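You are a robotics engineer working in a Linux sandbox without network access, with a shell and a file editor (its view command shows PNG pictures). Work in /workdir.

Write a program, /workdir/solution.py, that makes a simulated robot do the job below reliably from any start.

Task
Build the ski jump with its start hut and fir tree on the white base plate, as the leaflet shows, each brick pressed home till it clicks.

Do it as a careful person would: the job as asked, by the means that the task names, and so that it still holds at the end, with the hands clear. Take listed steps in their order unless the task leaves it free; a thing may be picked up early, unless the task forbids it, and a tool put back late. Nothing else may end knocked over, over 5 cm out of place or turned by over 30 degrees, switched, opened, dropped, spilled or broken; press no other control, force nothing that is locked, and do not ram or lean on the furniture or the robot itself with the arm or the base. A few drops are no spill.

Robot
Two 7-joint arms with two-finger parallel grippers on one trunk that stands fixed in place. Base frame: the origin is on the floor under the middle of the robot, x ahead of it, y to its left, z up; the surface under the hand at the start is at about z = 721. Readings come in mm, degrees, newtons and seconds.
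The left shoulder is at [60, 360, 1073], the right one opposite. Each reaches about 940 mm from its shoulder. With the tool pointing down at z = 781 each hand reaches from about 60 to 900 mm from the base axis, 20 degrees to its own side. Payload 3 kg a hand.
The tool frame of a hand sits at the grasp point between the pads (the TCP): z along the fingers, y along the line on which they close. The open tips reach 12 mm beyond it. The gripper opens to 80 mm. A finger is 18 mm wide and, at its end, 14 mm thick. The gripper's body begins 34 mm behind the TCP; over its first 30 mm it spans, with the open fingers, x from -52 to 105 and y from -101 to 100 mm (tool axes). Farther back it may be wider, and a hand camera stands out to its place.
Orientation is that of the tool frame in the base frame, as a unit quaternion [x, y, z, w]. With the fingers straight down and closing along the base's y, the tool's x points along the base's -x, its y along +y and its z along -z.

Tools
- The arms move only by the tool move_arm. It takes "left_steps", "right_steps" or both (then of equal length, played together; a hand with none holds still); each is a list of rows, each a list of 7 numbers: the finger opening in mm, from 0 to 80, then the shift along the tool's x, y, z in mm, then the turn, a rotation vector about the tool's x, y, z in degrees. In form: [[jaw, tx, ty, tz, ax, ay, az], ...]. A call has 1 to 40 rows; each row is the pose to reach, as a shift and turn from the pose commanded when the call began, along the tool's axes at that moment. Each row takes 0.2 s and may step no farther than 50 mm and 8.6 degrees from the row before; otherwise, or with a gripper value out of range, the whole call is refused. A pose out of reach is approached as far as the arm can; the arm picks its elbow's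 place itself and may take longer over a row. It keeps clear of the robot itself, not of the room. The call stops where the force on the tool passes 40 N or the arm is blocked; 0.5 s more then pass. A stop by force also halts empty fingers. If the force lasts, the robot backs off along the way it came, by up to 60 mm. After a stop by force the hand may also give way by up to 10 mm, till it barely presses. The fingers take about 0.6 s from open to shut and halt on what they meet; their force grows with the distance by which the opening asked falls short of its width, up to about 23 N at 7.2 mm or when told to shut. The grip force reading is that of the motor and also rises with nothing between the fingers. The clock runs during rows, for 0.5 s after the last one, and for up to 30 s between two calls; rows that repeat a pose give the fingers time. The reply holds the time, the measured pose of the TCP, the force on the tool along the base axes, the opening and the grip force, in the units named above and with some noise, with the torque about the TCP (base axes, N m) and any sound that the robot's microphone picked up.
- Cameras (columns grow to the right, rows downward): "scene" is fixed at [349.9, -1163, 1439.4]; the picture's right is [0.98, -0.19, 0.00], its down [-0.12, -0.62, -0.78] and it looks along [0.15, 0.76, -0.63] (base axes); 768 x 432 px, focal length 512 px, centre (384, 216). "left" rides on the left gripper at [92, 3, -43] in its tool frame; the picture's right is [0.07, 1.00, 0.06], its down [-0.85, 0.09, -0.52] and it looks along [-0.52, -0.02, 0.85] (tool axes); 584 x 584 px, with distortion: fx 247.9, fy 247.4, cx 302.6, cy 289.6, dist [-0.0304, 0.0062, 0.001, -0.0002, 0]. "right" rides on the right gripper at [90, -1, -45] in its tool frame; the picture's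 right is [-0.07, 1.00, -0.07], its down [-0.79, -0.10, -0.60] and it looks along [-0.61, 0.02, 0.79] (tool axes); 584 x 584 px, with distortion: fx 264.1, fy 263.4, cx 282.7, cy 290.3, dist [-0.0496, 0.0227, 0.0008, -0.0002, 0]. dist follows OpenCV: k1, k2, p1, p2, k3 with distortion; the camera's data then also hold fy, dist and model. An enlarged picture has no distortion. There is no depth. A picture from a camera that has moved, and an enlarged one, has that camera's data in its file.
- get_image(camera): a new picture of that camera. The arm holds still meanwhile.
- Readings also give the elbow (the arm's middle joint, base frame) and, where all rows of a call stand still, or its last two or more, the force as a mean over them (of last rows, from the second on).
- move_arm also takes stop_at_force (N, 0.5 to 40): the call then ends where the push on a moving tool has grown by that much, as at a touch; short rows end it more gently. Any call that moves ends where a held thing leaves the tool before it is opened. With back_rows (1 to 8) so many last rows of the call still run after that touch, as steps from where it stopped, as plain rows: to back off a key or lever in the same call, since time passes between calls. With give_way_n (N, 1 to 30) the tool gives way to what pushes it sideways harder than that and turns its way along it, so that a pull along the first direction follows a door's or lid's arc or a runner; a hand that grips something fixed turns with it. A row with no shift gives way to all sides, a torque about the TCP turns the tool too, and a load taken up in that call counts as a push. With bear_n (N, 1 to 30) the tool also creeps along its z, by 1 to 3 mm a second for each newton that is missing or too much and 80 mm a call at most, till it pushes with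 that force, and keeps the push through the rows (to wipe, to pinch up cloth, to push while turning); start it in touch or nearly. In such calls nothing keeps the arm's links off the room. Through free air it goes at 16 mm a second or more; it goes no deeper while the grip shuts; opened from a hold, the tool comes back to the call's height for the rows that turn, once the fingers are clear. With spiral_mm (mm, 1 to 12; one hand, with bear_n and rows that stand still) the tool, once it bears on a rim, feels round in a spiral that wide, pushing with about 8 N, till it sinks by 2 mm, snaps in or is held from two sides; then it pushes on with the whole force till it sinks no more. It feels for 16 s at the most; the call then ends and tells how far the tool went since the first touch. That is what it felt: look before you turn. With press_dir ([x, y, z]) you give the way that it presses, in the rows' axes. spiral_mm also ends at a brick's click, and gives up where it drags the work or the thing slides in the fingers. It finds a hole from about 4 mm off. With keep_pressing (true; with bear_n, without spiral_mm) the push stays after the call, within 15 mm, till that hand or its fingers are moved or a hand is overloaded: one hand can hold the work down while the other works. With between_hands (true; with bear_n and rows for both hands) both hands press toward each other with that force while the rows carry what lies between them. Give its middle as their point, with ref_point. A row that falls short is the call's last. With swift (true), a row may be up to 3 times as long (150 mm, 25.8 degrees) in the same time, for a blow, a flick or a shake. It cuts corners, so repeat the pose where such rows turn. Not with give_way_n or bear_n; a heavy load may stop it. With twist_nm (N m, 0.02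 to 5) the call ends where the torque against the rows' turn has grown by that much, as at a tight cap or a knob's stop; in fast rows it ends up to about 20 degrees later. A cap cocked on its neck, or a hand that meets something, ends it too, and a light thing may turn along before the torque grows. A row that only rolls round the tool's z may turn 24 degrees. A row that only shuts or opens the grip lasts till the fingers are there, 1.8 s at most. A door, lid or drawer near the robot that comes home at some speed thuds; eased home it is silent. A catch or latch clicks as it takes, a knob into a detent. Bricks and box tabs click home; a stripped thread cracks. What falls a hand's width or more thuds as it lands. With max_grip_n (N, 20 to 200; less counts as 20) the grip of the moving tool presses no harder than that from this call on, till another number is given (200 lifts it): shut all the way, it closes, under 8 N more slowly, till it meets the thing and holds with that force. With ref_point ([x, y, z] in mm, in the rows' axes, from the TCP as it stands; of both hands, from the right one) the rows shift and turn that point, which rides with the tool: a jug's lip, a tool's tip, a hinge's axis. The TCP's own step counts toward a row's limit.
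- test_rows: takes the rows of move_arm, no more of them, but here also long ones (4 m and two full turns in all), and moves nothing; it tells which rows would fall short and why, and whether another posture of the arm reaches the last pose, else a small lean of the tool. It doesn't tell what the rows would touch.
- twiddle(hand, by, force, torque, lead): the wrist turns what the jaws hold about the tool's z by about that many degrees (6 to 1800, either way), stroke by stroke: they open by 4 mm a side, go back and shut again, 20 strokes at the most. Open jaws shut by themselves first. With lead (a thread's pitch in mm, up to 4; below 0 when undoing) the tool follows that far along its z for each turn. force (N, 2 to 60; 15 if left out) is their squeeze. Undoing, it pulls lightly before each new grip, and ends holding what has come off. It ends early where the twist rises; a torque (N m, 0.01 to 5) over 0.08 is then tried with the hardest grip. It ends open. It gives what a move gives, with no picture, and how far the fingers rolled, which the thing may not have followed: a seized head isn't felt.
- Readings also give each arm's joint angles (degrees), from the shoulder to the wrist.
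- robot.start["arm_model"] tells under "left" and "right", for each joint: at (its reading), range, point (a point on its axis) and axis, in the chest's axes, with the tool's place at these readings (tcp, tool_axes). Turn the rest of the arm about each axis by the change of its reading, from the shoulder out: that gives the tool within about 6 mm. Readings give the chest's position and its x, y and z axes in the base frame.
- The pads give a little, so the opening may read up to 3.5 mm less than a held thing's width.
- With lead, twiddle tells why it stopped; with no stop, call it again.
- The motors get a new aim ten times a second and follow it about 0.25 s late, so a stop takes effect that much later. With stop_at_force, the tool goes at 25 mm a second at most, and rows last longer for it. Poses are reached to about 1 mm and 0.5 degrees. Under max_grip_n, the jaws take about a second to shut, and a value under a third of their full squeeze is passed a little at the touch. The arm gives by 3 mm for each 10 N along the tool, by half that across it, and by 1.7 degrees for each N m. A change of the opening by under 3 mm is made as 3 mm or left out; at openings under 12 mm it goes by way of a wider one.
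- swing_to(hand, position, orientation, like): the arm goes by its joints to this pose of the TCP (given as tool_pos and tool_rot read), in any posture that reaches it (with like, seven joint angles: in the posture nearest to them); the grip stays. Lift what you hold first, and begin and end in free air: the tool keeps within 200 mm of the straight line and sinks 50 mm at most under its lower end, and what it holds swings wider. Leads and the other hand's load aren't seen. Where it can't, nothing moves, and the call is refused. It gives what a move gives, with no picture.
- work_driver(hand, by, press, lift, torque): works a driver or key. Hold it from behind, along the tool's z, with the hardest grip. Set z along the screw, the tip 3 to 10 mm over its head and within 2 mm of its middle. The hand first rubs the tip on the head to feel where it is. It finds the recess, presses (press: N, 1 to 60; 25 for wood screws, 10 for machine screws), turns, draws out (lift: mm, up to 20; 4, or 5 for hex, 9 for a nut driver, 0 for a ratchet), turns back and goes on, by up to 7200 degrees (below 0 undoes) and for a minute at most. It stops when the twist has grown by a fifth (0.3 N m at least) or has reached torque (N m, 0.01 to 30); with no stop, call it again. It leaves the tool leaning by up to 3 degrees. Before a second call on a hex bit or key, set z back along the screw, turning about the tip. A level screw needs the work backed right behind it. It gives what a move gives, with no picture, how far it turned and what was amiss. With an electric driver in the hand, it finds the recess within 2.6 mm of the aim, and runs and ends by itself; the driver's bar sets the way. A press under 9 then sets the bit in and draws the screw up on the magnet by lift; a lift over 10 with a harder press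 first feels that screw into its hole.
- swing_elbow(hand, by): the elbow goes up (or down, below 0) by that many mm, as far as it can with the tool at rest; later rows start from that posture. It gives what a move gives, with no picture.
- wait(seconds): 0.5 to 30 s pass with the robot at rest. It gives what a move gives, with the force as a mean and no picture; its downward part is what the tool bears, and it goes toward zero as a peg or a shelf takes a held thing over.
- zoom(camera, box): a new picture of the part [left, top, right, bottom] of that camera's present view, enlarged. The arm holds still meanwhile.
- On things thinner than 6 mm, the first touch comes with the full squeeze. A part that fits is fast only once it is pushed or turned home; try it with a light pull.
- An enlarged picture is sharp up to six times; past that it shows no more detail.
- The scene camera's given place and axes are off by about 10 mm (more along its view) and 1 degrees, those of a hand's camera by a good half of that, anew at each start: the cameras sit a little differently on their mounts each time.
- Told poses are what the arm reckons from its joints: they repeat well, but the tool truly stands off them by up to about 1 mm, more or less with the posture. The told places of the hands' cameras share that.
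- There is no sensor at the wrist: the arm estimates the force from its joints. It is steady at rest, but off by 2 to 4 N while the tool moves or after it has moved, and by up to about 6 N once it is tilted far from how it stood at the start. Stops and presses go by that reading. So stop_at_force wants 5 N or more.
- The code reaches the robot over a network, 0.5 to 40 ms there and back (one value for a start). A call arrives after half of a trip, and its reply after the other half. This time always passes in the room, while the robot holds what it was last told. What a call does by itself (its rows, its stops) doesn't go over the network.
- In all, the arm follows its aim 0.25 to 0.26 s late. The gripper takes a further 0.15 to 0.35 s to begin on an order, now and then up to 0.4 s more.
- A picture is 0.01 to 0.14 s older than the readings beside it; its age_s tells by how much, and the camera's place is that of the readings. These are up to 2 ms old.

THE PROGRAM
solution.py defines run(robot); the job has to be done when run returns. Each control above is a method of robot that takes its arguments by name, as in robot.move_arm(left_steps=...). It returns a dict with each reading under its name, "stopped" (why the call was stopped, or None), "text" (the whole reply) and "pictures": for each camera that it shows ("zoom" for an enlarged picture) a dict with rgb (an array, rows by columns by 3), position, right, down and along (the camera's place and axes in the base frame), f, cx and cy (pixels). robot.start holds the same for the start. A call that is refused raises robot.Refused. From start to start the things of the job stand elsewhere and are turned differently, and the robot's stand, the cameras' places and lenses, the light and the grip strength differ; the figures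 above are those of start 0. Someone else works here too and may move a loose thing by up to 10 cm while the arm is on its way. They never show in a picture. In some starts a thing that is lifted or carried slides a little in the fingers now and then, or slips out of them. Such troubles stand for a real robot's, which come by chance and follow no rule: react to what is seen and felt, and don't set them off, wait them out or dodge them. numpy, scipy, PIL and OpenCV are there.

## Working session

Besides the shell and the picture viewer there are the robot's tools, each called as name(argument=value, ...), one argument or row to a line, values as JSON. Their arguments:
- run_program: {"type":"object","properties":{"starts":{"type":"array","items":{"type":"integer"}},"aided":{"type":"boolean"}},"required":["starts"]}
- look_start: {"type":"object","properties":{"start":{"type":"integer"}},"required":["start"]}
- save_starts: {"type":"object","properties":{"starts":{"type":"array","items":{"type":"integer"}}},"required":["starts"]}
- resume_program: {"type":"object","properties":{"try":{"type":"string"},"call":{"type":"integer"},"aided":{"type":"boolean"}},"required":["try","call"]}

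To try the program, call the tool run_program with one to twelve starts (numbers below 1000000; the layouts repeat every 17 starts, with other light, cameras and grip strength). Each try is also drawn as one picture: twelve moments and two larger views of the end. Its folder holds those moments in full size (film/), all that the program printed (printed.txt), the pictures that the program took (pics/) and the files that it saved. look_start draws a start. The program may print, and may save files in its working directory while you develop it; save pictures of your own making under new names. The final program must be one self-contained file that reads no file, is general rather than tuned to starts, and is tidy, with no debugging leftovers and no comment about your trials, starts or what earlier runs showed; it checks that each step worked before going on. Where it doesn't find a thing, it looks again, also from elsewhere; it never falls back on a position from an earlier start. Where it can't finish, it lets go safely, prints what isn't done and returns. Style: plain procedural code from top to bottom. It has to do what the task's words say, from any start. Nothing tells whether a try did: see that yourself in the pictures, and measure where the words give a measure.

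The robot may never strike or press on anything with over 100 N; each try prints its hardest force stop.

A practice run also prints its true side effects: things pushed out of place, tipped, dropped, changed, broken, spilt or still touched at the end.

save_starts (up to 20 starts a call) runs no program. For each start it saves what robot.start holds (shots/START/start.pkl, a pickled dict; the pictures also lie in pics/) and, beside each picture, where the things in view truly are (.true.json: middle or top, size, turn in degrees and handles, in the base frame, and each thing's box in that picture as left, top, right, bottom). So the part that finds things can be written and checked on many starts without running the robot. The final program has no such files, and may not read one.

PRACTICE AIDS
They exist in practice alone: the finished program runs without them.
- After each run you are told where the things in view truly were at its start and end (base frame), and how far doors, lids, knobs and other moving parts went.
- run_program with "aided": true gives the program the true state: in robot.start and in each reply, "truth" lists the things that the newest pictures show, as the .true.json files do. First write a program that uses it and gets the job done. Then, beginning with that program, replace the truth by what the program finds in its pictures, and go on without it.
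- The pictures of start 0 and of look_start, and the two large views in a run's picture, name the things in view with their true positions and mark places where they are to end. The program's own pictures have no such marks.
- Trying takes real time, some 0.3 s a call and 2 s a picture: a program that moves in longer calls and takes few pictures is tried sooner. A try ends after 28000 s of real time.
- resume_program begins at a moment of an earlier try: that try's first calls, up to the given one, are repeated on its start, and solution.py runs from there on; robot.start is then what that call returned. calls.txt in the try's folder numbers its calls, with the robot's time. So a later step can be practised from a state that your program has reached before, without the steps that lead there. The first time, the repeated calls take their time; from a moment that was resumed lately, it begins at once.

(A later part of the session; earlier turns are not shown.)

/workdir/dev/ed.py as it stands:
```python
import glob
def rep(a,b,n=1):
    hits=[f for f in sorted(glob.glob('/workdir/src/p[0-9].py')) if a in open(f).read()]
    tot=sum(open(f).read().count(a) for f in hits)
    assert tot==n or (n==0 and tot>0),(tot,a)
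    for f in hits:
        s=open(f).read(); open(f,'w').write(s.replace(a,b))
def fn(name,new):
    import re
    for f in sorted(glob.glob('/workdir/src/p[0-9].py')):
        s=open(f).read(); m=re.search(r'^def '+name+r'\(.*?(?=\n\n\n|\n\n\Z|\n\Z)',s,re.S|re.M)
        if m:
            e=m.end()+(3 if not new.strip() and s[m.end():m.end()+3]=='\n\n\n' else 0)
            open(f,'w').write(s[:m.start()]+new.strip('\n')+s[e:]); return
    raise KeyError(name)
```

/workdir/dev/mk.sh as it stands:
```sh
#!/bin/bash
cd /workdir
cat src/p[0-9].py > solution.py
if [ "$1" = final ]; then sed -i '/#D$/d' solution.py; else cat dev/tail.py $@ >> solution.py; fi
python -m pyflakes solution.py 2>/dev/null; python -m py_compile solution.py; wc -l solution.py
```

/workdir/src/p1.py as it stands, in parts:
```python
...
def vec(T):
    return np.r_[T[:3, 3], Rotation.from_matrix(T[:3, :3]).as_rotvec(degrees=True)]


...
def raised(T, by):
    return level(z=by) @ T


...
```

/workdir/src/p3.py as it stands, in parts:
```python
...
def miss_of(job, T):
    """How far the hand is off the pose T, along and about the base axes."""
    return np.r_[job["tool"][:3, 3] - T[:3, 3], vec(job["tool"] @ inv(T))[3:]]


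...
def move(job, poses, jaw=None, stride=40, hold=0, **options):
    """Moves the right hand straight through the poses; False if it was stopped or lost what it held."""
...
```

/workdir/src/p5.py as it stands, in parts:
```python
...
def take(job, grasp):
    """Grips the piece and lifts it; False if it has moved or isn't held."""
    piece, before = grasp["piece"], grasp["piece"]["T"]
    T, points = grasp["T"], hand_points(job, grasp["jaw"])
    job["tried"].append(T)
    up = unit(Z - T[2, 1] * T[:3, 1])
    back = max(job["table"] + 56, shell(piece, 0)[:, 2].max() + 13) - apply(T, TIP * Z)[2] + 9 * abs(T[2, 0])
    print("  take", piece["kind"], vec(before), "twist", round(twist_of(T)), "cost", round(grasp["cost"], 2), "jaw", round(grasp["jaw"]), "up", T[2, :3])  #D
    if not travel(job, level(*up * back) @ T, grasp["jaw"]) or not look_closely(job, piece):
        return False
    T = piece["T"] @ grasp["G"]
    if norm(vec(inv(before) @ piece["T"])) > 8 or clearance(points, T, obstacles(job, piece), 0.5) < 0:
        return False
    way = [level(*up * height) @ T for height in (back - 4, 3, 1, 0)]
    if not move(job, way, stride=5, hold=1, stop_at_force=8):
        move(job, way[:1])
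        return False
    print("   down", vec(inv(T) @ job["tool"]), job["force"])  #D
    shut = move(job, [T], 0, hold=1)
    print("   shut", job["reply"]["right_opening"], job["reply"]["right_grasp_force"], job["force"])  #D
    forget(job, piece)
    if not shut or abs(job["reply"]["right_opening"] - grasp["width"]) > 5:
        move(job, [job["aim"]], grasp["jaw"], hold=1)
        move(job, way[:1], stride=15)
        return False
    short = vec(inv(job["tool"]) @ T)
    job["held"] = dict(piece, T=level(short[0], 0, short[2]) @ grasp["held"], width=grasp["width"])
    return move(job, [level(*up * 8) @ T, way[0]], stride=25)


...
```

```bash
cd /workdir && cat src/p1.py src/p3.py
```

```text
"""Builds the ski jump, its start hut and the fir tree on the white base plate.

The right arm does the work. Its camera is calibrated on the plate's studs, and every
piece is found, followed in the fingers and checked by fitting its edges to pictures.
Lengths are in mm, angles in degrees, and poses are 4 x 4 matrices in the base frame.
"""
from itertools import islice, product

import cv2
import numpy as np
from numpy.linalg import inv, norm
from scipy import ndimage
from scipy.optimize import least_squares, linear_sum_assignment
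from scipy.spatial import cKDTree
from scipy.spatial.transform import Rotation

PITCH, TALL, FLAT = 16.0, 19.2, 6.4
STUD_H, STUD_R, HOLE_R, LIP, WALL, GAP, BEVEL = 4.1, 4.6, 2.92, 6.9, 2.9, 0.15, 0.13
TIP, SLIDE, ROUGH_TABLE = 12.1, 23.0, 721.0
SHOULDER = np.array([60.0, -360.0, 1073.0])
X, Y, Z = np.eye(3)
UPRIGHT, ANY = (0, 1, 5), (0, 1, 2, 3, 4, 5)
TILTS = (0, 15, 25, 35, 45, -12, -20, -27)

# Studs along x and y, height, form and the least turn that looks the same. Slopes fall toward +x.
KINDS = {
    "2x4 brick": (4, 2, TALL, "box", 180),
    "2x2 brick": (2, 2, TALL, "box", 90),
    "round brick": (2, 2, TALL, "round", 90),
    "2x3 slope": (3, 2, TALL, "slope", 360),
    "2x2 slope": (2, 2, TALL, "slope", 360),
    "window": (2, 1, 2 * TALL, "box", 180),
    "tile": (2, 1, FLAT, "tile", 180),
    "2x4 plate": (4, 2, FLAT, "box", 180),
    "3x4 plate": (4, 3, FLAT, "box", 180),
    "4x4 plate": (4, 4, FLAT, "box", 90),
}
HUES = {"red": 0, "brown": 19, "orange": 22, "yellow": 44, "green": 126, "blue": 221}

# The leaflet's order: colour, kind, middle (in studs from the plate's left and front edge),
# height over the plate (in plates) and turn.
STEPS = [
    ("grey", "2x4 brick", 2, 2, 0, 0),
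    ("grey", "2x2 brick", 5, 2, 0, 0),
    ("red", "2x4 brick", 2, 2, 3, 0),
    ("blue", "2x3 slope", 7.5, 2, 0, 0),
    ("grey", "2x2 brick", 1, 2, 6, 0),
    ("blue", "2x3 slope", 5.5, 2, 3, 0),
    ("blue", "tile", 9.5, 2, 0, 90),
    ("blue", "2x3 slope", 3.5, 2, 6, 0),
    ("yellow", "3x4 plate", 1.5, 2, 9, 90),
    ("orange", "2x2 slope", 11, 2, 0, 180),
    ("red", "window", 1, 3.5, 10, 0),
    ("red", "window", 1, 0.5, 10, 0),
    ("brown", "2x2 brick", 9, 6, 0, 0),
    ("black", "2x4 plate", 1, 2, 16, 90),
    ("red", "2x2 slope", 1, 3, 17, 90),
    ("red", "2x2 slope", 1, 1, 17, -90),
    ("green", "4x4 plate", 9, 6, 3, 0),
    ("green", "2x2 brick", 9, 6, 4, 0),
    ("green", "round brick", 9, 6, 7, 0),
]


# ---------------------------------------------------------------- geometry

def unit(v):
    return v / np.maximum(norm(v, axis=-1, keepdims=True), 1e-9)


def wrap(angle, period=360):
    return (angle + period / 2) % period - period / 2


def pose(position, rotation):
    T = np.eye(4)
    T[:3, :3], T[:3, 3] = rotation, position
    return T


def motion(v):
    return pose(v[:3], Rotation.from_rotvec(v[3:], degrees=True).as_matrix())


def vec(T):
    return np.r_[T[:3, 3], Rotation.from_matrix(T[:3, :3]).as_rotvec(degrees=True)]


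def level(x=0.0, y=0.0, z=0.0, yaw=0.0):
    return motion([x, y, z, 0, 0, yaw])


def raised(T, by):
    return level(z=by) @ T


def nudged(T, v):
    """T shifted along, and turned in place about, the base axes."""
    return pose(T[:3, 3] + v[:3], motion(v)[:3, :3] @ T[:3, :3])


def apart(T, other):
    """About how far the corners of a piece move from one pose to the other."""
    return norm(vec(inv(T) @ other) * [1, 1, 1, 0.3, 0.3, 0.3])


def heading(v):
    return np.degrees(np.arctan2(v[1], v[0]))


def apply(T, points):
    return np.asarray(points, float) @ T[:3, :3].T + T[:3, 3]


def circle(n):
    angle = 2 * np.pi * np.arange(n) / n
    return np.c_[np.cos(angle), np.sin(angle), np.zeros(n)]


def prism(corners, axis, low, high, step=1.5):
    """Edge samples (point, tangent, both face normals) and face planes of a convex prism."""
    corners = np.array(corners, float)
    following = np.roll(corners, -1, 0)
    normals = unit(np.cross(following - corners, axis))
    normals *= np.sign(((corners - corners.mean(0)) * normals).sum(1))[:, None]
    edges, planes = [], [np.r_[axis, high], np.r_[-axis, -low]]
    lo, hi = axis * low, axis * high
    for a, b, normal, before in zip(corners, following, normals, np.roll(normals, 1, 0)):
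        planes.append(np.r_[normal, normal @ a])
        for p, q, other in ((a + lo, b + lo, -axis), (a + hi, b + hi, axis), (a + lo, a + hi, before)):
            n = max(1, round(norm(q - p) / step))
            points = p + np.outer((np.arange(n) + 0.5) / n, q - p)
            edges.append(np.c_[points, np.tile(np.r_[unit(q - p), normal, other], (n, 1))])
    return np.vstack(edges), np.array(planes)


def box(low, high):
    return np.r_[np.c_[np.eye(3), high], -np.c_[np.eye(3), low]]


def make_shape(nx, ny, height, form, period, radii=(STUD_R, HOLE_R), step=1.5):
    """A piece with its origin in the middle of its underside."""
    a, b = nx * PITCH / 2 - GAP, ny * PITCH / 2 - GAP
    if form == "round":
        edges, body = prism(a * circle(48), Z, 0, height)
    else:
        front = [[a, 0, LIP], [PITCH - a - GAP, 0, height]] if form == "slope" else [[a, 0, height]]
        edges, body = prism([[-a, 0, 0], [a, 0, 0], *front, [-a, 0, height]], Y, -b, b, step)
    edges[:, :3] -= BEVEL * (edges[:, 6:9] + edges[:, 9:]) * (1 - (edges[:, 6:9] * edges[:, 9:]).sum(1))[:, None]
    rows = {"slope": 1, "tile": 0}.get(form, nx)
    studs = np.array([[PITCH * (i - (nx - 1) / 2), PITCH * (j - (ny - 1) / 2), height + STUD_H]
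                      for i in range(rows) for j in range(ny)])
    ring = circle(12)
    rims = [np.c_[stud + radius * ring, np.cross(Z, ring), np.tile(Z, (12, 1)), np.zeros((12, 3))]
            for radius in radii for stud in studs]
    hollow = edges[edges[:, [8, 11]].min(1) < -0.9]
    hollow[:, :3], hollow[:, 6:] = hollow[:, :3] * [1 - WALL / a, 1 - WALL / b, 0] + 0.05 * Z, np.r_[-Z, 0 * Z]
    solids = [body]
    if rows:
        solids.append(box(studs.min(0) - [STUD_R, STUD_R, STUD_H], studs.max(0) + [STUD_R, STUD_R, 0]))
    return dict(edges=np.vstack([edges, hollow, *rims]), solids=solids, studs=studs, form=form, period=period,
                size=np.array([2 * a, 2 * b, height]))


SHAPES = {kind: make_shape(*numbers) for kind, numbers in KINDS.items()}
SHAPES["base plate"] = make_shape(12, 8, FLAT, "box", 180, [HOLE_R], 3)


def solids_of(parts):
    """The face planes of all convex solids in a list of (shape, pose)."""
    solids = []
    for shape, T in parts:
        for planes in shape["solids"]:
            normals = planes[:, :3] @ T[:3, :3].T
            solids.append(np.c_[normals, planes[:, 3] + normals @ T[:3, 3]])
    return solids


def pierce(planes, start, ray):
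    """How far along their rays lines enter and leave a convex solid."""
    rate = ray @ planes[:, :3].T
    rate = np.where(abs(rate) < 1e-9, 1e-9, rate)
    far = (planes[:, 3] - start @ planes[:, :3].T) / rate
    return np.where(rate < 0, far, -np.inf).max(-1), np.where(rate > 0, far, np.inf).min(-1)


def in_sight(points, eye, parts):
    free, ray = np.ones(len(points), bool), unit(eye - points)
    for planes in solids_of(parts):
        enter, leave = pierce(planes, points, ray)
        free &= leave < np.maximum(enter, 0) + 0.3
    return free


def depth_in(points, parts):
    """How deep each point lies in the parts; below 0 outside them."""
    return np.max([(planes[:, 3] - points @ planes[:, :3].T).min(1) for planes in solids_of(parts)], axis=0)


def seen_edges(parts, eye, screens=()):
    """Points and tangents of the outlines and creases that can be seen from the eye."""
    found = []
    for shape, T in parts:
        edges = shape["edges"]
        ray = apply(inv(T), eye) - edges[:, :3]
        one, other = (ray * edges[:, 6:9]).sum(1) > 0, (ray * edges[:, 9:]).sum(1) > 0
        sharp = (edges[:, 6:9] * edges[:, 9:]).sum(1) < 0.9
        edges = edges[(one ^ other) | (one & other & sharp)]
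        found.append(np.c_[apply(T, edges[:, :3]), edges[:, 3:6] @ T[:3, :3].T])
    found = np.vstack(found)
    return found[in_sight(found[:, :3], eye, [*parts, *screens])]


def skyline(points, parts, margin):
    """The height of the parts at each point's place, with the parts widened by the margin."""
    top, foot = np.full(len(points), -np.inf), points * [1, 1, 0]
    for shape, T in parts:
        near = np.flatnonzero(norm(foot[:, :2] - T[:2, 3], axis=1) < norm(shape["size"]) + 2 * abs(margin))
        for planes in solids_of([(shape, T)]):
            planes[:, 3] += margin * norm(planes[:, :2], axis=1)
            enter, leave = pierce(planes, foot[near], Z)
            top[near] = np.maximum(top[near], np.where(leave > enter, leave, -np.inf))
    return top


# ---------------------------------------------------------------- the hand and its way

def hand_pose(position, side, tilt=0):
    """Fingers down, the camera toward the heading `side`; a tilt above 0 raises the camera."""
    return level(*position, side) @ motion([0, 0, 0, 180, 0, 0]) @ motion([0, 0, 0, 0, tilt, 0])


def side_of(T):
    return heading(T[:, 1]) + 90


def easy_side(place):
    """The camera's heading at which the wrist's last joint is in the middle of its range."""
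    return heading(place - SHOULDER) + 225


def twist_of(T):
    return wrap(side_of(T) - easy_side(T[:3, 3]))


def wrist_of(T):
    """Where the forearm ends when the hand is at T: beside the tool's axis, toward the shoulder."""
    axis, left = T[:3, 2], unit(np.cross(T[:3, 3] - SHOULDER, T[:3, 2]))
    return pose(T[:3, 3], np.c_[np.cross(left, axis), left, axis]) @ level(88, 0, -207)


def strain_of(T):
    """0 for an easy pose of the hand, up to 1 at the end of the arm's reach or twist."""
    return max(0, (norm(wrist_of(T)[:3, 3] - SHOULDER) - 685) / 30, (abs(twist_of(T)) - 125) / 35)


def measured(reply, hand="right"):
    return pose(reply[hand + "_tool_pos"], Rotation.from_quat(reply[hand + "_tool_rot"]).as_matrix())


def miss_of(job, T):
    """How far the hand is off the pose T, along and about the base axes."""
    return np.r_[job["tool"][:3, 3] - T[:3, 3], vec(job["tool"] @ inv(T))[3:]]


def hand_shape(jaw, margin=2):
    """What the hand hides from its own camera."""
    outline = [[0, jaw / 2 + y + margin * np.sign(y - 1), z + margin]
               for y, z in ((0, TIP), (14, TIP), (28, -25), (28, -36), (0, -36))]
    fingers = [prism(np.array(outline) * [1, way, 1], X, -9 - margin, 9 + margin, 50)[1] for way in (1, -1)]
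    return dict(solids=[*fingers, box([-26, -104, -100], [26, 104, -31])])


def lattice(xs, ys, zs):
    return np.array(np.meshgrid(xs, ys, zs)).reshape(3, -1).T


def hand_points(job, jaw, held=None):
    """Points all over the hand, its camera, the wrist and a held piece, in the tool's frame."""
    finger = lattice(np.linspace(-9, 9, 5), np.linspace(0, 14, 4), np.linspace(-34, TIP, 8))
    finger[:, 1] = jaw / 2 + finger[:, 1] * np.interp(finger[:, 2], [-25, TIP], [26 / 14, 1])
    body = lattice(np.linspace(-24, 24, 5), np.linspace(-102, 102, 19), [-34])
    camera = apply(job["mount"], lattice([-15, 0, 15], [-15, 0, 15], [-35, -20, -5]))
    back = lattice([-53, -38], [-30, -10, 10, 30], [-48, -66, -85])
    wrist = [radius * circle(24) - Z * height for radius, height in ((50, 95), (95, 125), (95, 200))]
    points = [finger, finger * [1, -1, 1], body, body * [1.5, 1, 2.5], camera, back, *wrist]
    return np.vstack(points + ([shell(held, 0)] if held else []))


def clearance(points, T, parts, margin):
    """The least height of the hand's points, at the pose T, over the widened parts."""
    points = apply(T, points)
    return (points[:, 2] - skyline(points, parts, margin)).min()


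def forearm_clear(T, parts):
    """Whether the end of the forearm, which hangs low behind a tilted hand, stays over the parts."""
    drum = np.vstack([55 * circle(12)[:, [0, 2, 1]] + along * Y for along in np.linspace(-55, 130, 8)])
    return clearance(drum, wrist_of(T), parts, 15) > 10


def model_parts(job):
    return [(shape, job["plate"] @ at) for shape, at in job["model"]]


def fixtures(job):
    return job["easel"] + model_parts(job)


def obstacles(job, spare=None):
    return fixtures(job) + parts_of(piece for piece in job["loose"] if piece is not spare)


def rows_for(start, poses, jaw, stride, turn=7.5):
    rows, last = [], start
    for T in poses:
        change = np.r_[T[:3, 3] - last[:3, 3], vec(T @ inv(last))[3:]]
        n = int(max(norm(change[:3]) / stride, norm(change[3:]) / turn) * 0.999) + 1
        rows += [[float(jaw), *vec(inv(start) @ nudged(last, change * (k + 1) / n)).tolist()] for k in range(n)]
        last = T
    return rows


def listen(job, reply):
    """Counts the bricks that are fast: each clicks as it goes home, and pops if it comes loose again."""
    heard = reply.get("heard") or ""
    if heard: print("   heard", heard, "in zoom" * ("zoom" in reply.get("pictures", {})))  #D
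    job["clicks"] += heard.count("click") - heard.count("pop")


def take_note(job, reply):
    """Keeps the readings, the sounds, and the place where a held piece was lost."""
    before = job["tool"]
    job.update(reply=reply, tool=measured(reply), force=np.array(reply["right_wrist_force"]))
    listen(job, reply)
    slipped = "left the tool" in (reply["stopped"] or "")
    if job["held"] and (slipped or reply["right_opening"] < job["held"]["width"] - 10):
        job["trail"].append((job["held"]["kind"], (job["tool"] if slipped else before)[:3, 3]))
        print("   LOST", reply["clock"], job["trail"][-1], slipped, reply["right_opening"])  #D
        job["held"] = None


def move(job, poses, jaw=None, stride=40, hold=0, **options):
    """Moves the right hand straight through the poses; False if it was stopped or lost what it held."""
    job["jaw"] = job["jaw"] if jaw is None else min(jaw, 80)
    rows, held = rows_for(job["aim"], poses, job["jaw"], stride), job["held"]
    path = [job["aim"] @ motion(row[1:]) for row in rows + rows[-1:] * hold]
    for leg in (path[k:k + 40] for k in range(0, len(path), 40)):
        take_note(job, job["robot"].move_arm(right_steps=rows_for(job["aim"], leg, job["jaw"], 49, 8.5), **options))
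        if job["reply"]["stopped"]:
            print("   STOP", job["reply"]["clock"], job["reply"]["stopped"], job["tool"][:3, 3], job["force"])  #D
            line = [job["aim"] @ motion(row[1:]) for row in rows_for(job["aim"], leg, 0, 0.3, 0.1)]
            nearest = min(line, key=lambda T: norm(miss_of(job, T)))
            job["aim"] = nearest if "row's line" in job["reply"]["text"] else job["tool"]
            return False
        job["aim"] = leg[-1]
    return job["held"] is held


def route(job, goal, jaw):
    """Poses that lead up, over everything on the table, and down to the goal, within the wrist's range."""
    ends = job["aim"], goal
    sides = [easy_side(T[:3, 3]) + twist_of(T) for T in ends]
    leans = [vec(inv(hand_pose(T[:3, 3], side)) @ T) for T, side in zip(ends, sides)]
    shift = goal[:3, 3] - ends[0][:3, 3]
    n = int(max(norm(shift) / 39, np.hypot(sides[1] - sides[0], norm(leans[1] - leans[0])) / 7.3)) + 1
    path = [hand_pose(ends[0][:3, 3] + t * shift, sides[0] + t * (sides[1] - sides[0]))
            @ motion(leans[0] + t * (leans[1] - leans[0])) for t in np.linspace(0, 1, n + 1)]
    points = np.vstack([hand_points(job, jaw, job["held"]), hand_points(job, job["reply"]["right_opening"])])
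    tall = fixtures(job) + parts_of(piece for piece in job["loose"] if piece["fallen"])
    air = SLIDE if job["held"] else 10
    floors = [T[2, 3] + max(air - clearance(points, T, tall, 10), job["table"] + 52 - apply(T, points)[:, 2].min())
              for T in path]
    floors = ndimage.maximum_filter(floors, 5)
    floors = np.minimum(np.maximum.accumulate(floors), np.maximum.accumulate(floors[::-1])[::-1])
    return [raised(T, max(0, floor - T[2, 3])) for T, floor in zip(path, floors)] + [goal]


def can_reach(job, goal):
    path = route(job, goal, 40)
    rows = rows_for(job["aim"], path[:-2:2] + path[-2:], job["jaw"], 400, 60)
    return "right hand would fall short" not in job["robot"].test_rows(right_steps=rows)


def travel(job, goal, jaw=None):
    """Takes the hand to the goal through free air; False if it didn't get there."""
    path = route(job, goal, job["reply"]["right_opening"] if jaw is None else jaw)
    if path[0][2, 3] > job["tool"][2, 3] + 5 and not move(job, path[:1], stride=25):
        return False
    moved = move(job, path[1:], jaw, hold=2)
    print("     at", job["tool"][:3, 3].round(), "off", miss_of(job, goal).round(1), "tw", round(twist_of(goal)), np.round(job["reply"]["right_joint angles"]))  #D
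    if norm(miss_of(job, goal)) > 3:
        job["aim"] = job["tool"]
    return moved and norm(miss_of(job, goal)) < 8


def right_elbow(job, limit):
    """Brings the elbow back up, high over the table, if it has wandered to the side. Tells whether it did."""
    if abs(job["reply"]["right_joint angles"][2]) < limit:
        return False
    high = hand_pose(SHOULDER + [600, 0, 20], 225)
    travel(job, high)
    try:
        reply = job["robot"].swing_to(hand="right", position=high[:3, 3].tolist(), like=[0, 15, 0, 100, 0, 65, -45],
                                      orientation=Rotation.from_matrix(high[:3, :3]).as_quat().tolist())
    except job["robot"].Refused:
        print("   swing refused")  #D
        return False
    take_note(job, reply)
    job["aim"] = job["tool"]
    print("   swung", reply["right_joint angles"])  #D
    return True


def face(job, target, side, tilt=0, across=0, far=215):
    """Takes the camera to where it looks down at the target from the heading `side`."""
    T = hand_pose([0, 0, 0], side, tilt)
    T[:3, 3] = target - apply(T @ job["mount"] @ job["fix"], [across, -0.21 * far, far])
    rise = 20 - clearance(hand_points(job, 80, job["held"]), T, obstacles(job), 20)
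    travel(job, raised(T, max(0, rise)), None if job["held"] else 80)


def look(job, points=None, margin=2):
    """An undistorted picture from the hand, enlarged on the points."""
    size = job["lens"]["rgb"].shape[0]
    middle, half = np.full(2, size / 2), size / 2
    if points is not None:
        uv = np.clip(pixels(dict(job["lens"], cam=job["tool"] @ job["mount"] @ job["fix"]), points), 0, size)
        half = np.clip(0.52 * np.ptp(uv, axis=0).max(), size / 12, size / 2)
        middle = np.clip((uv.min(0) + uv.max(0)) / 2, half, size - half)
    frame = np.clip(np.r_[middle - half, middle + half], 0, size).round().tolist()
    reply = job["robot"].zoom(camera="right", box=frame)
    listen(job, reply)
    view = make_view(reply["pictures"]["zoom"])
    view["truth"] = reply.get("truth")  #D
    view["tool"] = view["told"] @ inv(job["mount"])
    view["screens"] = [(hand_shape(job["reply"]["right_opening"] + 2, margin), view["tool"])]
    view["cam"] = view["told"] @ job["fix"]
    return view
```

```bash
cd /workdir && cat src/p4.py; cat dev/tail.py; cat dev/ev; cat dev/ck; cat dev/lg
```

```text
# ---------------------------------------------------------------- finding things

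CARD_UP = np.array([0, 0.5, 0.866])
CARD_CORNERS = [5.5 * Z + across * X + up * CARD_UP for across, up in ((-210, 0), (210, 0), (210, 300), (-210, 300))]
CARD = dict(edges=prism(CARD_CORNERS, np.cross(X, CARD_UP), -0.1, 0, 6)[0], solids=[])
EASEL = dict(solids=[prism([[0, -12, 0], [0, 175, 0], [0, 175, 272], [0, 145, 272]], X, -220, 220, 500)[1]],
             size=np.array([440, 350, 272]))


def paper_in(view):
    """How white each place in the picture is, from 0 to 1, with print and stud holes left out."""
    smooth = cv2.GaussianBlur(view["rgb"].astype(np.float32), (0, 0), 1)
    lit = cv2.morphologyEx(smooth, cv2.MORPH_CLOSE, np.ones((9, 9)))
    return np.clip((lit.min(2) / (lit.max(2) + 1) - 0.66) / 0.12, 0, 1) * np.clip((lit.min(2) - 80) / 50, 0, 1)


def plate_guesses(view, height):
    """Places where the view shows a bright patch of the plate's size, the best first."""
    grid = square(np.r_[SHOULDER[:2] + [500, 0], height], 600, 5)
    uv = pixels(view, grid)
    bright = sample(view["rgb"].min(2).astype(np.float32) * paper_in(view), uv)
    merit = (ndimage.uniform_filter(bright, 22) - ndimage.uniform_filter(bright, 50)) * framed(view, uv)
    peaks = (merit == ndimage.maximum_filter(merit, 30)) & (merit > 10)
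    return grid[peaks][np.argsort(-merit[peaks])[:4]]


def find_plate(job):
    """Looks over the table from several high places till the bare plate is seen."""
    for x, y, side in ((420, -380, 195), (380, -200, 215), (450, -520, 170), (600, -350, 180)):
        travel(job, hand_pose([x, y, SHOULDER[2]], side), 80)
        for guess in plate_guesses(look(job), job["table"] + 10):
            T = find_lattice(look(job, guess + 160 * circle(8)), guess)
            if T is not None:
                job.update(plate=level(*T[:3, 3], heading(T[:, 0])), table=T[2, 3], model=alone("base plate"))
                return True
    return False


def card_in(job, view):
    """The leaflet's pose behind the plate, as a white sheet with the table round its foot, and a score."""
    paper = cv2.GaussianBlur(paper_in(view), (0, 0), 3) - 0.5
    inner = [a * X + b * CARD_UP for a in np.linspace(-195, 195, 7) for b in np.linspace(20, 285, 5)]
    outer = [a * X - 15 * CARD_UP for a in np.linspace(-195, 195, 7)]
    outer += [a * X + b * CARD_UP for a in (-230, 230) for b in (0, 30, 80, 130)]
    weights = np.r_[np.full(len(inner), 1 / len(inner)), np.full(len(outer), -1 / len(outer))]
    grid, guesses = square(job["plate"][:3, 3], 500, 12).reshape(-1, 3), []
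    for yaw in range(-180, 180, 3):
        back = level(yaw=yaw)[:3, 1]
        feet = grid[(unit(grid * [1, 1, 0]) @ back > 0.1) & ((grid - job["plate"][:3, 3]) @ back > 40)]
        if len(feet):
            uv = pixels(view, feet[:, None] + apply(level(yaw=yaw), inner + outer))
            merit = (sample(paper, uv) * framed(view, uv)) @ weights
            guesses.append((merit.max(), level(*feet[merit.argmax()], yaw)))
    guesses = sorted(guesses, key=lambda guess: -guess[0])[:4]
    fits = [fit([view], [(CARD, np.eye(4))], T @ level(x, y), UPRIGHT, (12, 8, 5, 3, 2))[:2]
            for _, T in guesses for x in (-15, 0, 15) for y in (-8, 4)]
    return best_of(fits)


def find_leaflet(job):
    """Finds the leaflet's stand, to keep clear of it and to build the model the way round that it shows."""
    middle = job["plate"][:3, 3]
    best = None, 0
    for turn in (35, 0, 65):
        side = heading(middle - SHOULDER) + 180 + turn
        travel(job, hand_pose(np.r_[apply(level(*middle, side), 170 * X)[:2], SHOULDER[2]], side, -20), 80)
        best = best_of([best, card_in(job, look(job))])
        print("leaflet", vec(best[0]) if best[1] else None, best[1])  #D
        if best[1] > 0.5:
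            break
    if best[1] < 0.2:
        return False
    job["easel"] = [(EASEL, best[0])]
    if len(job["model"]) == 1 and best[0][:, 1] @ job["plate"][:, 1] < 0:
        job["plate"] = job["plate"] @ level(yaw=180)
    return True


def turned_like(T, other):
    """Of the plate's two poses that look the same, the one nearer to the other pose."""
    return T @ level(yaw=0 if T[:, 0] @ other[:, 0] > 0 else 180)


def calibrate(job):
    """Finds where the camera truly sits on the hand, from views of the plate that must all agree."""
    sights, mounts = [], []
    x = np.r_[np.zeros(6), job["plate"][:3, 3], heading(job["plate"][:, 0])]

    def disagreement(x):
        errors = [vec(inv(level(*x[6:])) @ told @ motion(x[:6]) @ seen) * [1, 1, 1, 3, 3, 3] for told, seen in sights]
        return np.concatenate([*errors, 0.03 * x[:3], 0.3 * x[3:6]])

    stations = [(180, 0, 0), (270, 0, -50), (270, -20, 0), (270, 25, 0), (270, 0, 50), (350, 0, 0),
                (320, 15, 20), (230, -15, 0), (200, 20, -20)]
    for side, tilt, across in stations:
        face(job, job["plate"][:3, 3], heading(job["plate"][:, 0]) + side, tilt, across)
        view = look(job, apply(job["plate"], lattice([-115, 115], [-85, 85], [10])))
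        mounts.append(vec(inv(job["tool"] @ job["mount"]) @ view["told"]))
        T = find_lattice(view, job["plate"][:3, 3] + 10 * Z)
        print("cal", None if T is None else vec(T))  #D
        if T is not None:
            sights.append((view["told"], inv(view["cam"]) @ turned_like(T, job["plate"])))
            x = least_squares(disagreement, x, loss="soft_l1", f_scale=0.5).x
            job.update(fix=motion(x[:6]), plate=level(*x[6:]), table=x[8])
            if (abs(disagreement(x)[:-6]).reshape(-1, 6).max(1) < 1.5).sum() >= 6:
                job["mount"] = job["mount"] @ motion(np.mean(mounts, axis=0))
                print("calibrated", x, abs(disagreement(x)[:-6]).reshape(-1, 6).max(1), np.std(mounts, axis=0))  #D
                return True
    return False


def parts_left(job):
    return [step[:2] for step in STEPS[len(job["model"][1:]):]]


def is_phantom(job, view, piece):
    """Whether the view shows edges of the model that the piece would have to hide."""
    _, share, n = fit([view], job["model"], job["plate"], UPRIGHT, (2, 1.2, 0.8, 0.6))
    _, rest_share, rest = fit([view], job["model"], job["plate"], UPRIGHT, (2, 1.2, 0.8, 0.6), parts_of([piece]))
    return n - rest > 15 and share * n - rest_share * rest > 0.7 * share * (n - rest)


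def scan(job, plain_view, centre, half):
    """Brings the list of loose pieces up to date with what the view shows near the centre."""
    fixed = job["easel"] + [(shape, raised(T, 1)) for shape, T in model_parts(job)]
    view = dict(plain_view, screens=plain_view["screens"] + fixed)
    for old in list(job["loose"]):
        if on_show(view, old, [piece for piece in job["loose"] if piece is not old]):
            if fit([view], alone(old["kind"]), old["T"], UPRIGHT)[1] < 0.38:
                print("   gone", old["kind"], old["T"][:2, 3])  #D
                forget(job, old)
    wanted = [(job["hues"][part], part[1]) for part in parts_left(job)]
    for new in detect(view, np.r_[centre[:2], job["table"]], half + 40, wanted):
        rivals = [old for old in job["loose"] if overlap(new, old)]
        twins = [old for old in rivals if old["kind"] == new["kind"] and norm(old["T"] - new["T"], axis=0)[3] < 6]
        if twins:
            old, yaw = twins[0], heading(twins[0]["T"][:, 0])
            yaw += wrap(heading(new["T"][:, 0]) - yaw, SHAPES[new["kind"]]["period"])
            old.update(T=level(*new["T"][:3, 3], yaw), weight=max(old["weight"], new["weight"]))
            old["tints"].append(new["tint"])
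        elif (all(new["weight"] > old["weight"] for old in rivals) and skyline(shell(new, -4), fixed, 0).max() < 0
              and not is_phantom(job, plain_view, new)):
            for old in rivals:
                forget(job, old)
            job["loose"].append(dict(new, tints=[new["tint"]], fallen=False))
            print("   new", new["kind"], vec(new["T"])[[0, 1, 5]].round(), round(new["score"], 2), round(np.angle(new["tint"], 1)), round(abs(new["tint"]), 2), [old["kind"] for old in rivals])  #D


def forget(job, piece):
    job["loose"] = [other for other in job["loose"] if other is not piece]
    job["trail"].append((piece["kind"], piece["T"][:3, 3]))


def matches(job, colour, kind):
    """The loose pieces that are of this colour, when all of their kind share out the colours still needed."""
    colours = [c for c, k in parts_left(job) if k == kind]
    pieces = [piece for piece in job["loose"] if piece["kind"] == kind]
    gaps = np.array([[colour_gap(np.mean(piece["tints"]), job["hues"][c, kind]) - 0.001 * piece["weight"]
                      for piece in pieces] for c in colours])
    return [pieces[k] for i, k in zip(*linear_sum_assignment(gaps)) if colours[i] == colour and gaps[i, k] < 0.2]


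def missing(job, kinds):
    left = [part for part in parts_left(job) if part[1] in kinds]
    return [part for part in sorted(set(left)) if len(matches(job, *part)) < left.count(part)]


def learn_hues(job):
    """Notes the hues that the pieces have in this light."""
    for part, hue in job["hues"].items():
        tints = [tint for piece in matches(job, *part) for tint in piece["tints"]]
        if hue is not None and not missing(job, [part[1]]):
            job["hues"][part] = np.angle(np.sum(tints), deg=True)


def bodies(parts):
    """The parts without their studs."""
    return [(dict(shape, solids=shape["solids"][:1]), T) for shape, T in parts]


def sunk_in(piece, parts, slack):
    points = shell(piece, 0)
    return (depth_in(points + unit(middle_of(piece) - points) * min(slack, 8), bodies(parts)) > 0).mean() > slack / 30


def rests(job, piece, slack):
    """Whether the piece touches the table or other pieces, within the slack, and isn't sunk in model or leaflet."""
    points = shell(piece, 0)
    under = job["table"] - points[:, 2].min()
    touches = max(under, depth_in(points, model_parts(job) + parts_of(job["loose"])).max()) > -slack
    printed = depth_in(middle_of(piece)[None], job["easel"])[0] > 8
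    return under < slack and touches and not printed and not sunk_in(piece, model_parts(job), slack)


def read_fallen(job, views, part, guess, reach):
    """The piece fitted to the views from a guess; its weight is 0 if it can't be what lies there."""
    hue, kind, model = job["hues"][part], part[1], model_parts(job)
    T = fit(views, alone(kind), guess, ANY, (reach, 0.7 * reach, 0.5 * reach), model)[0]
    T = fit(views, alone(kind), T, ANY, (1.2, 0.8), model)[0]
    score, weight = evidence(views, kind, T, model)
    piece = dict(kind=kind, T=T, score=score, weight=weight, fallen=True)
    piece["tints"] = [min((tint_of(view, piece) for view in views), key=lambda tint: colour_gap(tint, hue))]
    if weight > 0 and colour_gap(piece["tints"][0], hue) < 0.2 and rests(job, piece, 3):
        rivals = [evidence(views, other["kind"], other["T"], model)[1] for other in rivals_of(job, piece)]
        if weight > 1.15 * max(rivals, default=0):
            return piece
    return dict(piece, weight=0)


def fallen_in(job, views, centre, part):
    """The best reading of a piece near the centre that lies on any face, leans or lies on other things."""
    hue, kind = job["hues"][part], part[1]
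    shape, centre = SHAPES[kind], np.r_[centre[:2], job["table"]]
    rise = max(skyline(centre[None], model_parts(job), 60)[0] - centre[2], TALL + STUD_H)
    turns = [motion([0, 0, 0, tip, 0, 0]) @ level(z=-shape["size"][2] / 2, yaw=yaw)
             for tip in range(0, 181, 15) for yaw in range(0, shape["period"] if tip % 180 else 1, 90)]
    stances = [(kind, raised(T, -apply(T, shape["edges"][:, :3])[:, 2].min())) for T in turns]
    guesses = (guess for guess in propose(views, centre, 50, stances, 0.2, 3, rise, model_parts(job))
               if min(colour_gap(tint_of(view, guess), hue) for view in views) < 0.25 and rests(job, guess, 10))
    found = [read_fallen(job, views, part, guess["T"], reach) for guess in islice(guesses, 14) for reach in (2, 4)]
    middle, steps = level(z=shape["size"][2] / 2), np.diag([4, 4, 3, 18, 18, 10])
    jogs = [middle @ motion(jog) @ inv(middle) for jog in (*steps, *-steps, *180 * np.eye(6)[3:])]
    for count in (3, 1):
        found += [read_fallen(job, views, part, piece["T"] @ jog, 2)
                  for piece in ranked(found)[:count] for jog in jogs if piece["weight"] > 0]
    return ranked([dict(score=0, weight=0), *found])[0]


def rivals_of(job, piece):
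    return [other for other in job["loose"]
            if sunk_in(piece, parts_of([other]), 3) or sunk_in(other, parts_of([piece]), 3)]


def look_round(job, place, radius, far):
    """Three views of the place from different sides."""
    views = []
    for twist in (115, 0, -115) if twist_of(job["tool"]) > 0 else (-115, 0, 115):
        face(job, place, easy_side(place) + twist, -5, far=far)
        views.append(look(job, place + radius * circle(8)))
    return views


def examine(job, place, part):
    """Looks closely for a fallen piece at the place, and lists it if the views agree."""
    place = np.r_[place[:2], max(skyline(place[None], model_parts(job), 0)[0] - 15, job["table"] + 12)]
    views = look_round(job, place, 80, 215)
    dump(job, views=views, place=place, part=part)  #D
    piece = fallen_in(job, views, place, part)
    print("   fallen", *([middle_of(piece).round(), piece["T"][:3, 2]] if piece["weight"] else [place.round(), Z * 0]), round(piece["score"], 2), round(piece["weight"]))  #D
    if piece["score"] < 0.56 or piece["weight"] < 16:
        return False
    for other in rivals_of(job, piece):
        forget(job, other)
    job["loose"].append(piece)
    return True


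def find_fallen(job, centre, part):
    """Looks for a fallen piece in a wide field round the centre, then closely at the likeliest places."""
    views = look_round(job, centre, 185, 340)
    dump(job, views=views, wide=centre, part=part)  #D
    hints = ranked(fallen_in(job, views, centre + at, part) for at in lattice([-90, 0, 90], [-90, 0, 90], [0]))
    for hint in hints[:2]:  #D
        if hint["weight"]: print("   hint", middle_of(hint).round(), hint["T"][:3, 2], round(hint["score"], 2), round(hint["weight"]))  #D
    return any(examine(job, middle_of(hint), part) for hint in hints[:3] if hint["score"] > 0.5)


def search(job, kinds, views):
    """Looks down on the table, from the likely places outward, till no piece of these kinds is missing."""
    grid = square(np.r_[job["plate"][:2, 3], job["table"]], 800, 20)
    spots = grid.reshape(-1, 3)
    unseen = 1.0 * (abs(norm(spots[:, :2] - SHOULDER[:2], axis=1) - 590) < 380) * (spots[:, 0] > 150)
    unseen[skyline(spots, job["easel"], 0) > 0] = 0
    last = [(200, place) for kind, place in job["trail"] if kind in kinds][-1:]
    for count in range(views):
        if not missing(job, kinds):
            return
        places = [job["plate"][:3, 3], *(piece["T"][:3, 3] for piece in job["loose"]), *(at for _, at in job["trail"])]
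        likely = unseen * sum(odds * np.exp(-(norm((spots - place)[:, :2], axis=1) / 130) ** 2)
                              for odds, place in last + [(1, place) for place in places])
        spot = spots[ndimage.uniform_filter(likely.reshape(grid.shape[:2]), 11).argmax()]
        out = (spot - SHOULDER) * [1, 1, 0]
        stand = SHOULDER * [1, 1, 0] + unit(out) * np.clip(norm(out) - 50, 320, 740) + Z * (job["table"] + 320)
        travel(job, hand_pose(stand, easy_side(spot) - 45 + 25 * (count % 3)), 80)
        view = look(job, spot + 175 * circle(8))
        print("search", spot)  #D
        scan(job, view, spot, 170)
        for at in spot + 90 * circle(4):
            if missing(job, kinds) and (count > 9 or len(kinds) == 1):
                scan(job, look(job, at + 110 * circle(8)), at, 100)
        for part in missing(job, kinds) if len(kinds) == 1 else ():
            if not (count == 0 and last and examine(job, last[0][1], part)):
                find_fallen(job, spot, part)
        covered = framed(view, pixels(view, spots[:, None] + 45 * circle(4) + 15 * Z)).all(1)
        unseen[covered & (abs(spots - spot).max(1) < (140 if len(kinds) == 1 else 190))] *= 0.03
        unseen[abs(spots - spot).max(1) < 110] *= 0.5


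def locate_model(job, view, screens=()):
    """The pose of the plate, with what is built on it, as this view shows it; None if it isn't there."""
    guesses = [fit([view], job["model"], job["plate"], (0, 1, 2, 5), reaches, screens)[0]
               for reaches in ((2, 1.2, 0.8), (6, 4, 3, 2, 1.2, 0.8))]
    T, score, n = best_of(fit([view], job["model"], guess, ANY, (0.8, 0.5, 0.4), screens) for guess in guesses)
    one_stud_off = [fit([view], job["model"], T @ level(*by), UPRIGHT, [0.4], screens) for by in PITCH * circle(4)]
    lead = n * (score - 0.25) - max(count * (share - 0.25) for _, share, count in one_stud_off)
    print("   model", vec(inv(job["plate"]) @ T), round(score, 2), round(lead), n)  #D
    if score < 0.42 or lead < -5:
        return None
    job["plate"] = level(*T[:3, 3], heading(T[:, 0]))
    return T


def find_model(job):
    """Looks for the plate from higher up, as it may have been moved; False if it isn't found."""
    last = job["plate"]
    for twist in (0, -70, 70):
        face(job, last[:3, 3] + 110 * Z, easy_side(last[:3, 3]) + twist, 10)
        view = look(job, last[:3, 3] + 210 * circle(8))
        fits = [fit([view], job["model"], turned_like(guess["T"], last), UPRIGHT)
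                for guess in propose([view], last[:3, 3], 130, [("base plate", np.eye(4))], 0.05, 12)]
        T, score, _ = best_of(fits + [(last, 0, 0)])
        print("   refound", vec(inv(last) @ T), round(score, 2))  #D
        if score > 0.45:
            job["plate"] = T
            return True
    return False



np.set_printoptions(suppress=True, precision=2, linewidth=200)
_run = run
def run(robot):
    import traceback
    try:
        _run(robot)
    except Exception:
        print(traceback.format_exc())
    print(' ' * 2500)
def dump(job, **more):
    import pickle
    name = f'job{len(job["model"]) - 1:02d}' + (f'_{job["reply"]["clock"]:.0f}' if more else '')
    slim = lambda view: {k: v for k, v in view.items() if k != "tones"}
    if "view" in more: more["views"] = [more.pop("view")]
    if more: more["views"] = [slim(v) for v in more["views"]]
    pickle.dump({k: v for k, v in job.items() if k not in ('robot', 'lens', 'reply')} | more, open(name + '.pkl', 'wb'))
def final_check(job):
    pass
#!/usr/bin/env python
import re,sys,glob
for d in sorted(sum([glob.glob(f'/workdir/runs/{a}*') for a in sys.argv[1:]],[])):
    t=open(d+'/printed.txt').read(); print('==',d.split('/')[-1])
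    t=re.sub(r' +',' ',t).replace('[ ','[').replace('. ',' ').replace('.]',']').replace(' ]',']')
    head,*steps=t.split('\nSTEP ')
    for k,s in enumerate([head]+steps):
        ev=[]
        for l in s.split('\n')[1:]:
            l=l.strip(); w=l.split(' ')[0]
            if k==0 and w not in('missing','STOP','The','Traceback','File','Not') and 'Error' not in l: continue
            if w=='search': ev.append('srch')
            elif w=='STOP': ev.append('STOP '+l.split()[1]+(' limit' if 'limit' in l else ' touch' if 'asked' in l else ' slip' if 'left the' in l else l[10:70])+' r'+''.join(re.findall(r'row (\d+)',l)))
            elif w=='put': ev.append('put '+l.split(' up ')[1].split(' ')[0])
            elif w=='INJECT': ev.append('INJ')
            elif w in('hint','fallen'):
                b=re.findall(r'\[([^\]]*)\]',l); ev.append(f"{w} {b[0]} u{b[1].split()[-1]} {l.split(']')[-1].strip()}")
            elif w=='refound':
                b=[float(x) for x in re.findall(r'\[([^\]]*)\]',l)[0].split()]
                if max(map(abs,b))>3 or float(l.split()[-1])<.6: ev.append(l)
            elif w in('gone','new','LOST','missing','Not','The','Traceback','File','no','A','swing','CHECK','drag') or 'Error' in l: ev.append(l[:60])
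        n=s.count(' dab '); m=s.count(' seated ')
        if n>2: ev.append(f'dabs {n}')
        if m>2: ev.append(f'seated {m}')
        if ev and ev!=['put 1.0']: print(f'{k-1} '+(' '.join(re.findall(r"'([^']*)'",s.split('\n')[0])[1:])+' '+s.split('\n')[0].split()[-1].split('.')[0] if k else ''),'|'.join(ev)[:560])
#!/usr/bin/env python
import re,sys,glob
for d in sorted(sum([glob.glob(f'/workdir/runs/{a}*') for a in sys.argv[1:]],[])):
    t=open(d+'/printed.txt').read(); out=[]
    for k,s in enumerate(t.split('\nSTEP ')[1:]):
        L=s.split('\n'); o=[]
        for i,l in enumerate(L):
            if 'heard' in l:
                n=next((m for m in L[i+1:i+3] if re.match(r' *(dab|press|steer)',m)),None)
                o.append(('' if 'click' in l else l.split()[1])+(f"{float(re.findall(r'\[([^]]*)',n)[0].split()[2]):.1f}" if n else L[i+1].split()[0]))
        se=[l for l in L if 'seated' in l]
        out.append(f"{k}:"+','.join(o[:4])+(f"({float(re.findall(r'\[([^]]*)',se[-1])[0].split()[2]):.1f} {se[-1].split()[-1][1:]})" if se else ''))
    print(d.split('/')[-1],' '.join(out))
#!/bin/bash
awk -v a=$2 -v b=${3:-$2} '/^STEP/{n++} n>a&&n<=b+1' /workdir/runs/$1/printed.txt | grep -v '^ *at \|^ *$' | sed 's/  */ /g' | cut -c1-120 | awk '/press /{p=$0; next} {if(p) print p; p=""; print}'
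```

```bash
cd /workdir && dev/lg runs/039_start122 6 | head -90
```

```text
awk: fatal: cannot open file `/workdir/runs/runs/039_start122/printed.txt' for reading: No such file or directory
```

```bash
cd /workdir && dev/lg 039_start122 6 | head -90; for d in runs/039*; do echo $d $(dev/lg $(basename $d) 6 | grep -E 'down \[.*\] \[|slack' | awk '/slack/{printf "S%s ", $2} /^ down/{gsub(/\[/,""); printf "d%s ", $4}'); done
```

```text
STEP ('blue', 'tile', 9.5, 2, 0, 90) 275.0
 take tile [ 366.69 -102.21 718.62 0. 0. 118.75] twist 124 cost 2.61 jaw 46 up [ 0. 0. -1.]
 seen [-0.36 -0.83 0. 0. 0. 0.32] 0.85 42 21
 down [-0.07 0.56 1.92 -0.36 0.02 0.25] [-0.2 1. 1.1]
 shut 31.1 21.1 [-0.2 1. 1.1]
 model [-0.18 -0.4 -0.26 0.01 0. 0.03] 0.79 182 859
 free [-0.19 1.11 -0.63 0.88 -1.1 -1. ] 0.89
 in hand [-0.01 -0.04 -0.03 0.15 -0.14 0.1 ] 0.8 1
 slack -3.3 side 0 twist 95 [0.4, 39.9, -1.7, 109.8, 2.1, 30.1, -141.4]
 put down [ 466.89 -120.43 718.62 0. 0. 90.1 ] up 1.0 [ 0. 0. -1.]
 free [-0.32 0.75 -0.86 -3.6 -0.6 -0.52] 0.84
 in hand [-0.3 0.13 -0.06 -0.17 -0.06 0.02] 0.74 1
 unload [-0.4 0.5 2.3]
 take tile [ 466.89 -120.43 718.62 0. 0. 90.1 ] twist 105 cost 2.56 jaw 46 up [ 0. 0. -1.]
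 seen [-0.27 -0.28 0.01 0. 0. 0.23] 0.85 42 21
 down [ 0.23 0.32 1.44 -0.34 0.23 0.21] [0.3 0.7 0.8]
 shut 31.1 20.9 [0.3 0.8 0.8]
 model [-0.13 -0.03 -0.02 0.05 0. -0.06] 0.78 159 861
 free [-0.18 0.84 -0.53 1.05 -1.12 -0.98] 0.88
 in hand [-0.04 -0.04 -0.12 0.15 -0.11 0.08] 0.79 1
 slack -2.7 side 0 twist 95 [0.4, 39.9, -1.6, 109.8, 1.8, 30.2, -141.2]
 put down [ 466.49 -120.4 718.62 0. 0. 90.08] up 1.0 [ 0. 0. -1.]
 free [-0.27 1.19 -0.57 -0.79 -0.61 -0.47] 0.79
 in hand [-0.16 0.12 -0.04 -0.12 -0.11 0.06] 0.77 1
 unload [-0.1 1.4 4.8]
 take tile [ 466.49 -120.4 718.62 0. 0. 90.08] twist -76 cost 2.79 jaw 46 up [ 0. 0. -1.]
 seen [-0.19 -0.13 -0.12 0. 0. -0.21] 0.82 38 17
 down [-0.08 0.19 1.1 0.23 -0. 0.22] [ 0.2 -0.6 3. ]
 shut 31.1 21.4 [ 1. -0.9 2.7]
 model [ 0.12 0.01 0.03 -0.04 0.02 0.11] 0.78 167 869
 free [-0.27 0.5 -0.29 0.82 -0.38 -0.45] 0.89
 in hand [-0.11 -0.09 -0. 0.2 -0.05 0.03] 0.85 1
 slack -2.3 side 0 twist 95 [3.6, 40.0, -4.8, 109.6, 5.8, 30.7, -143.5]
 put down [ 467.14 -120.53 718.62 0. 0. 90.03] up 1.0 [ 0. 0. -1.]
 free [-0.47 -1.56 0.9 -1.88 -0.07 -0.15] 0.85
 in hand [-0.09 0.13 -0.09 -0.1 -0.03 0.03] 0.82 1
 unload [0.6 0.2 6.6]
 take tile [ 467.14 -120.53 718.62 0. 0. 90.03] twist 105 cost 3.56 jaw 46 up [ 0. 0. -1.]
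 seen [-0.46 -0.66 -0.01 0. 0. 0.08] 0.84 41 22
 down [ 0.2 0.21 0.71 -0.23 -0. -0.12] [1. 0. 1.7]
 shut 31.1 20.7 [1.3 0.3 4.2]
 model [ 0.03 -0.02 0.05 0.06 0.02 -0.05] 0.76 159 866
 free [-0.19 0.53 -0.31 0.85 -0.77 -0.87] 0.88
 in hand [-0.03 -0.07 -0.02 0.19 -0.08 0.07] 0.85 1
 slack -2.1 side 0 twist 95 [2.7, 40.0, -4.0, 109.5, 4.6, 30.7, -143.2]
 steer [ 0.23 -0.36 5.62 -0.08 0.19 0.32] [ 1. -0.7 2.4]
 dab [ 0.13 -0.26 3.12 0.08 -0.36 -0.19] [-0.4 1.5 5.8] aim [-0.12 0.18]
 press -6.0 [ 0.53 -0.16 1.72 -0.14 -0.28 -0.3 ] [-4.1 0.2 14.7]
 unload [0.4 0.7 0.5]
 model [ 0.05 -0.32 0.23 -0.01 0.03 -0.04] 0.75 193 1082
 seated [-0.02 0.78 1.25 -1.55 -0.45 -0.52] 0.85
 PRESS ('blue', 'tile') [ 54.26 -32. 27.78] False 1 377.4
 model [ 0.5 0.56 -0.39 -0.11 0.07 -0.04] 0.83 220 1237
 press -1.2 [ 1.11 -0.71 0.87 0.02 -0.15 -0.07] [-1.2 2.2 5.9]
 heard click 
 press -3.0 [ 0.61 -0.31 -0.43 0.02 -0.15 -0.07] [-0.5 2. 8.1]
 model [ 0.14 -0.09 0. -0.09 0.11 -0.05] 0.84 277 1330
 seated [ 0.04 -0.18 -0.39 -2.31 -0.03 -0.07] 0.95
runs/039_start120 d-0.24 S-1.1
runs/039_start121 d0.48 S-1.6
runs/039_start122 d1.92 S-3.3 d1.44 S-2.7 d1.1 S-2.3 d0.71 S-2.1
runs/039_start123 d-0.36 d-0.51 S-0.6
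runs/039_start124 d-0.27 S-1.3
runs/039_start125 d-0.21 S-0.9
runs/039_start126 d1.5 S-2.8 d0.59 S-1.7
runs/039_start127 d-0.94 S0.1
runs/039_start128 d0.16 S-1.5
runs/039_start129 d-0.44 S-0.8
runs/039_start130 d0.81 S-2.3 d-0.15 S-1.3
runs/039_start132 d0.38 S-1.8
```

```bash
cd /workdir && python - <<'E'
exec(open('/workdir/dev/ed.py').read())
rep('''    shut = move(job, [T], 0, hold=1)
''','''    sag = -miss_of(job, T)[2]
    if sag > 0.6:
        move(job, [raised(T, 0.7 * sag)], hold=1)
        print("   down", vec(inv(T) @ job["tool"]), job["force"], "again")  #D
    shut = move(job, [job["aim"]], 0, hold=1)
''')
E
dev/mk.sh
```

```text
1635 solution.py
```

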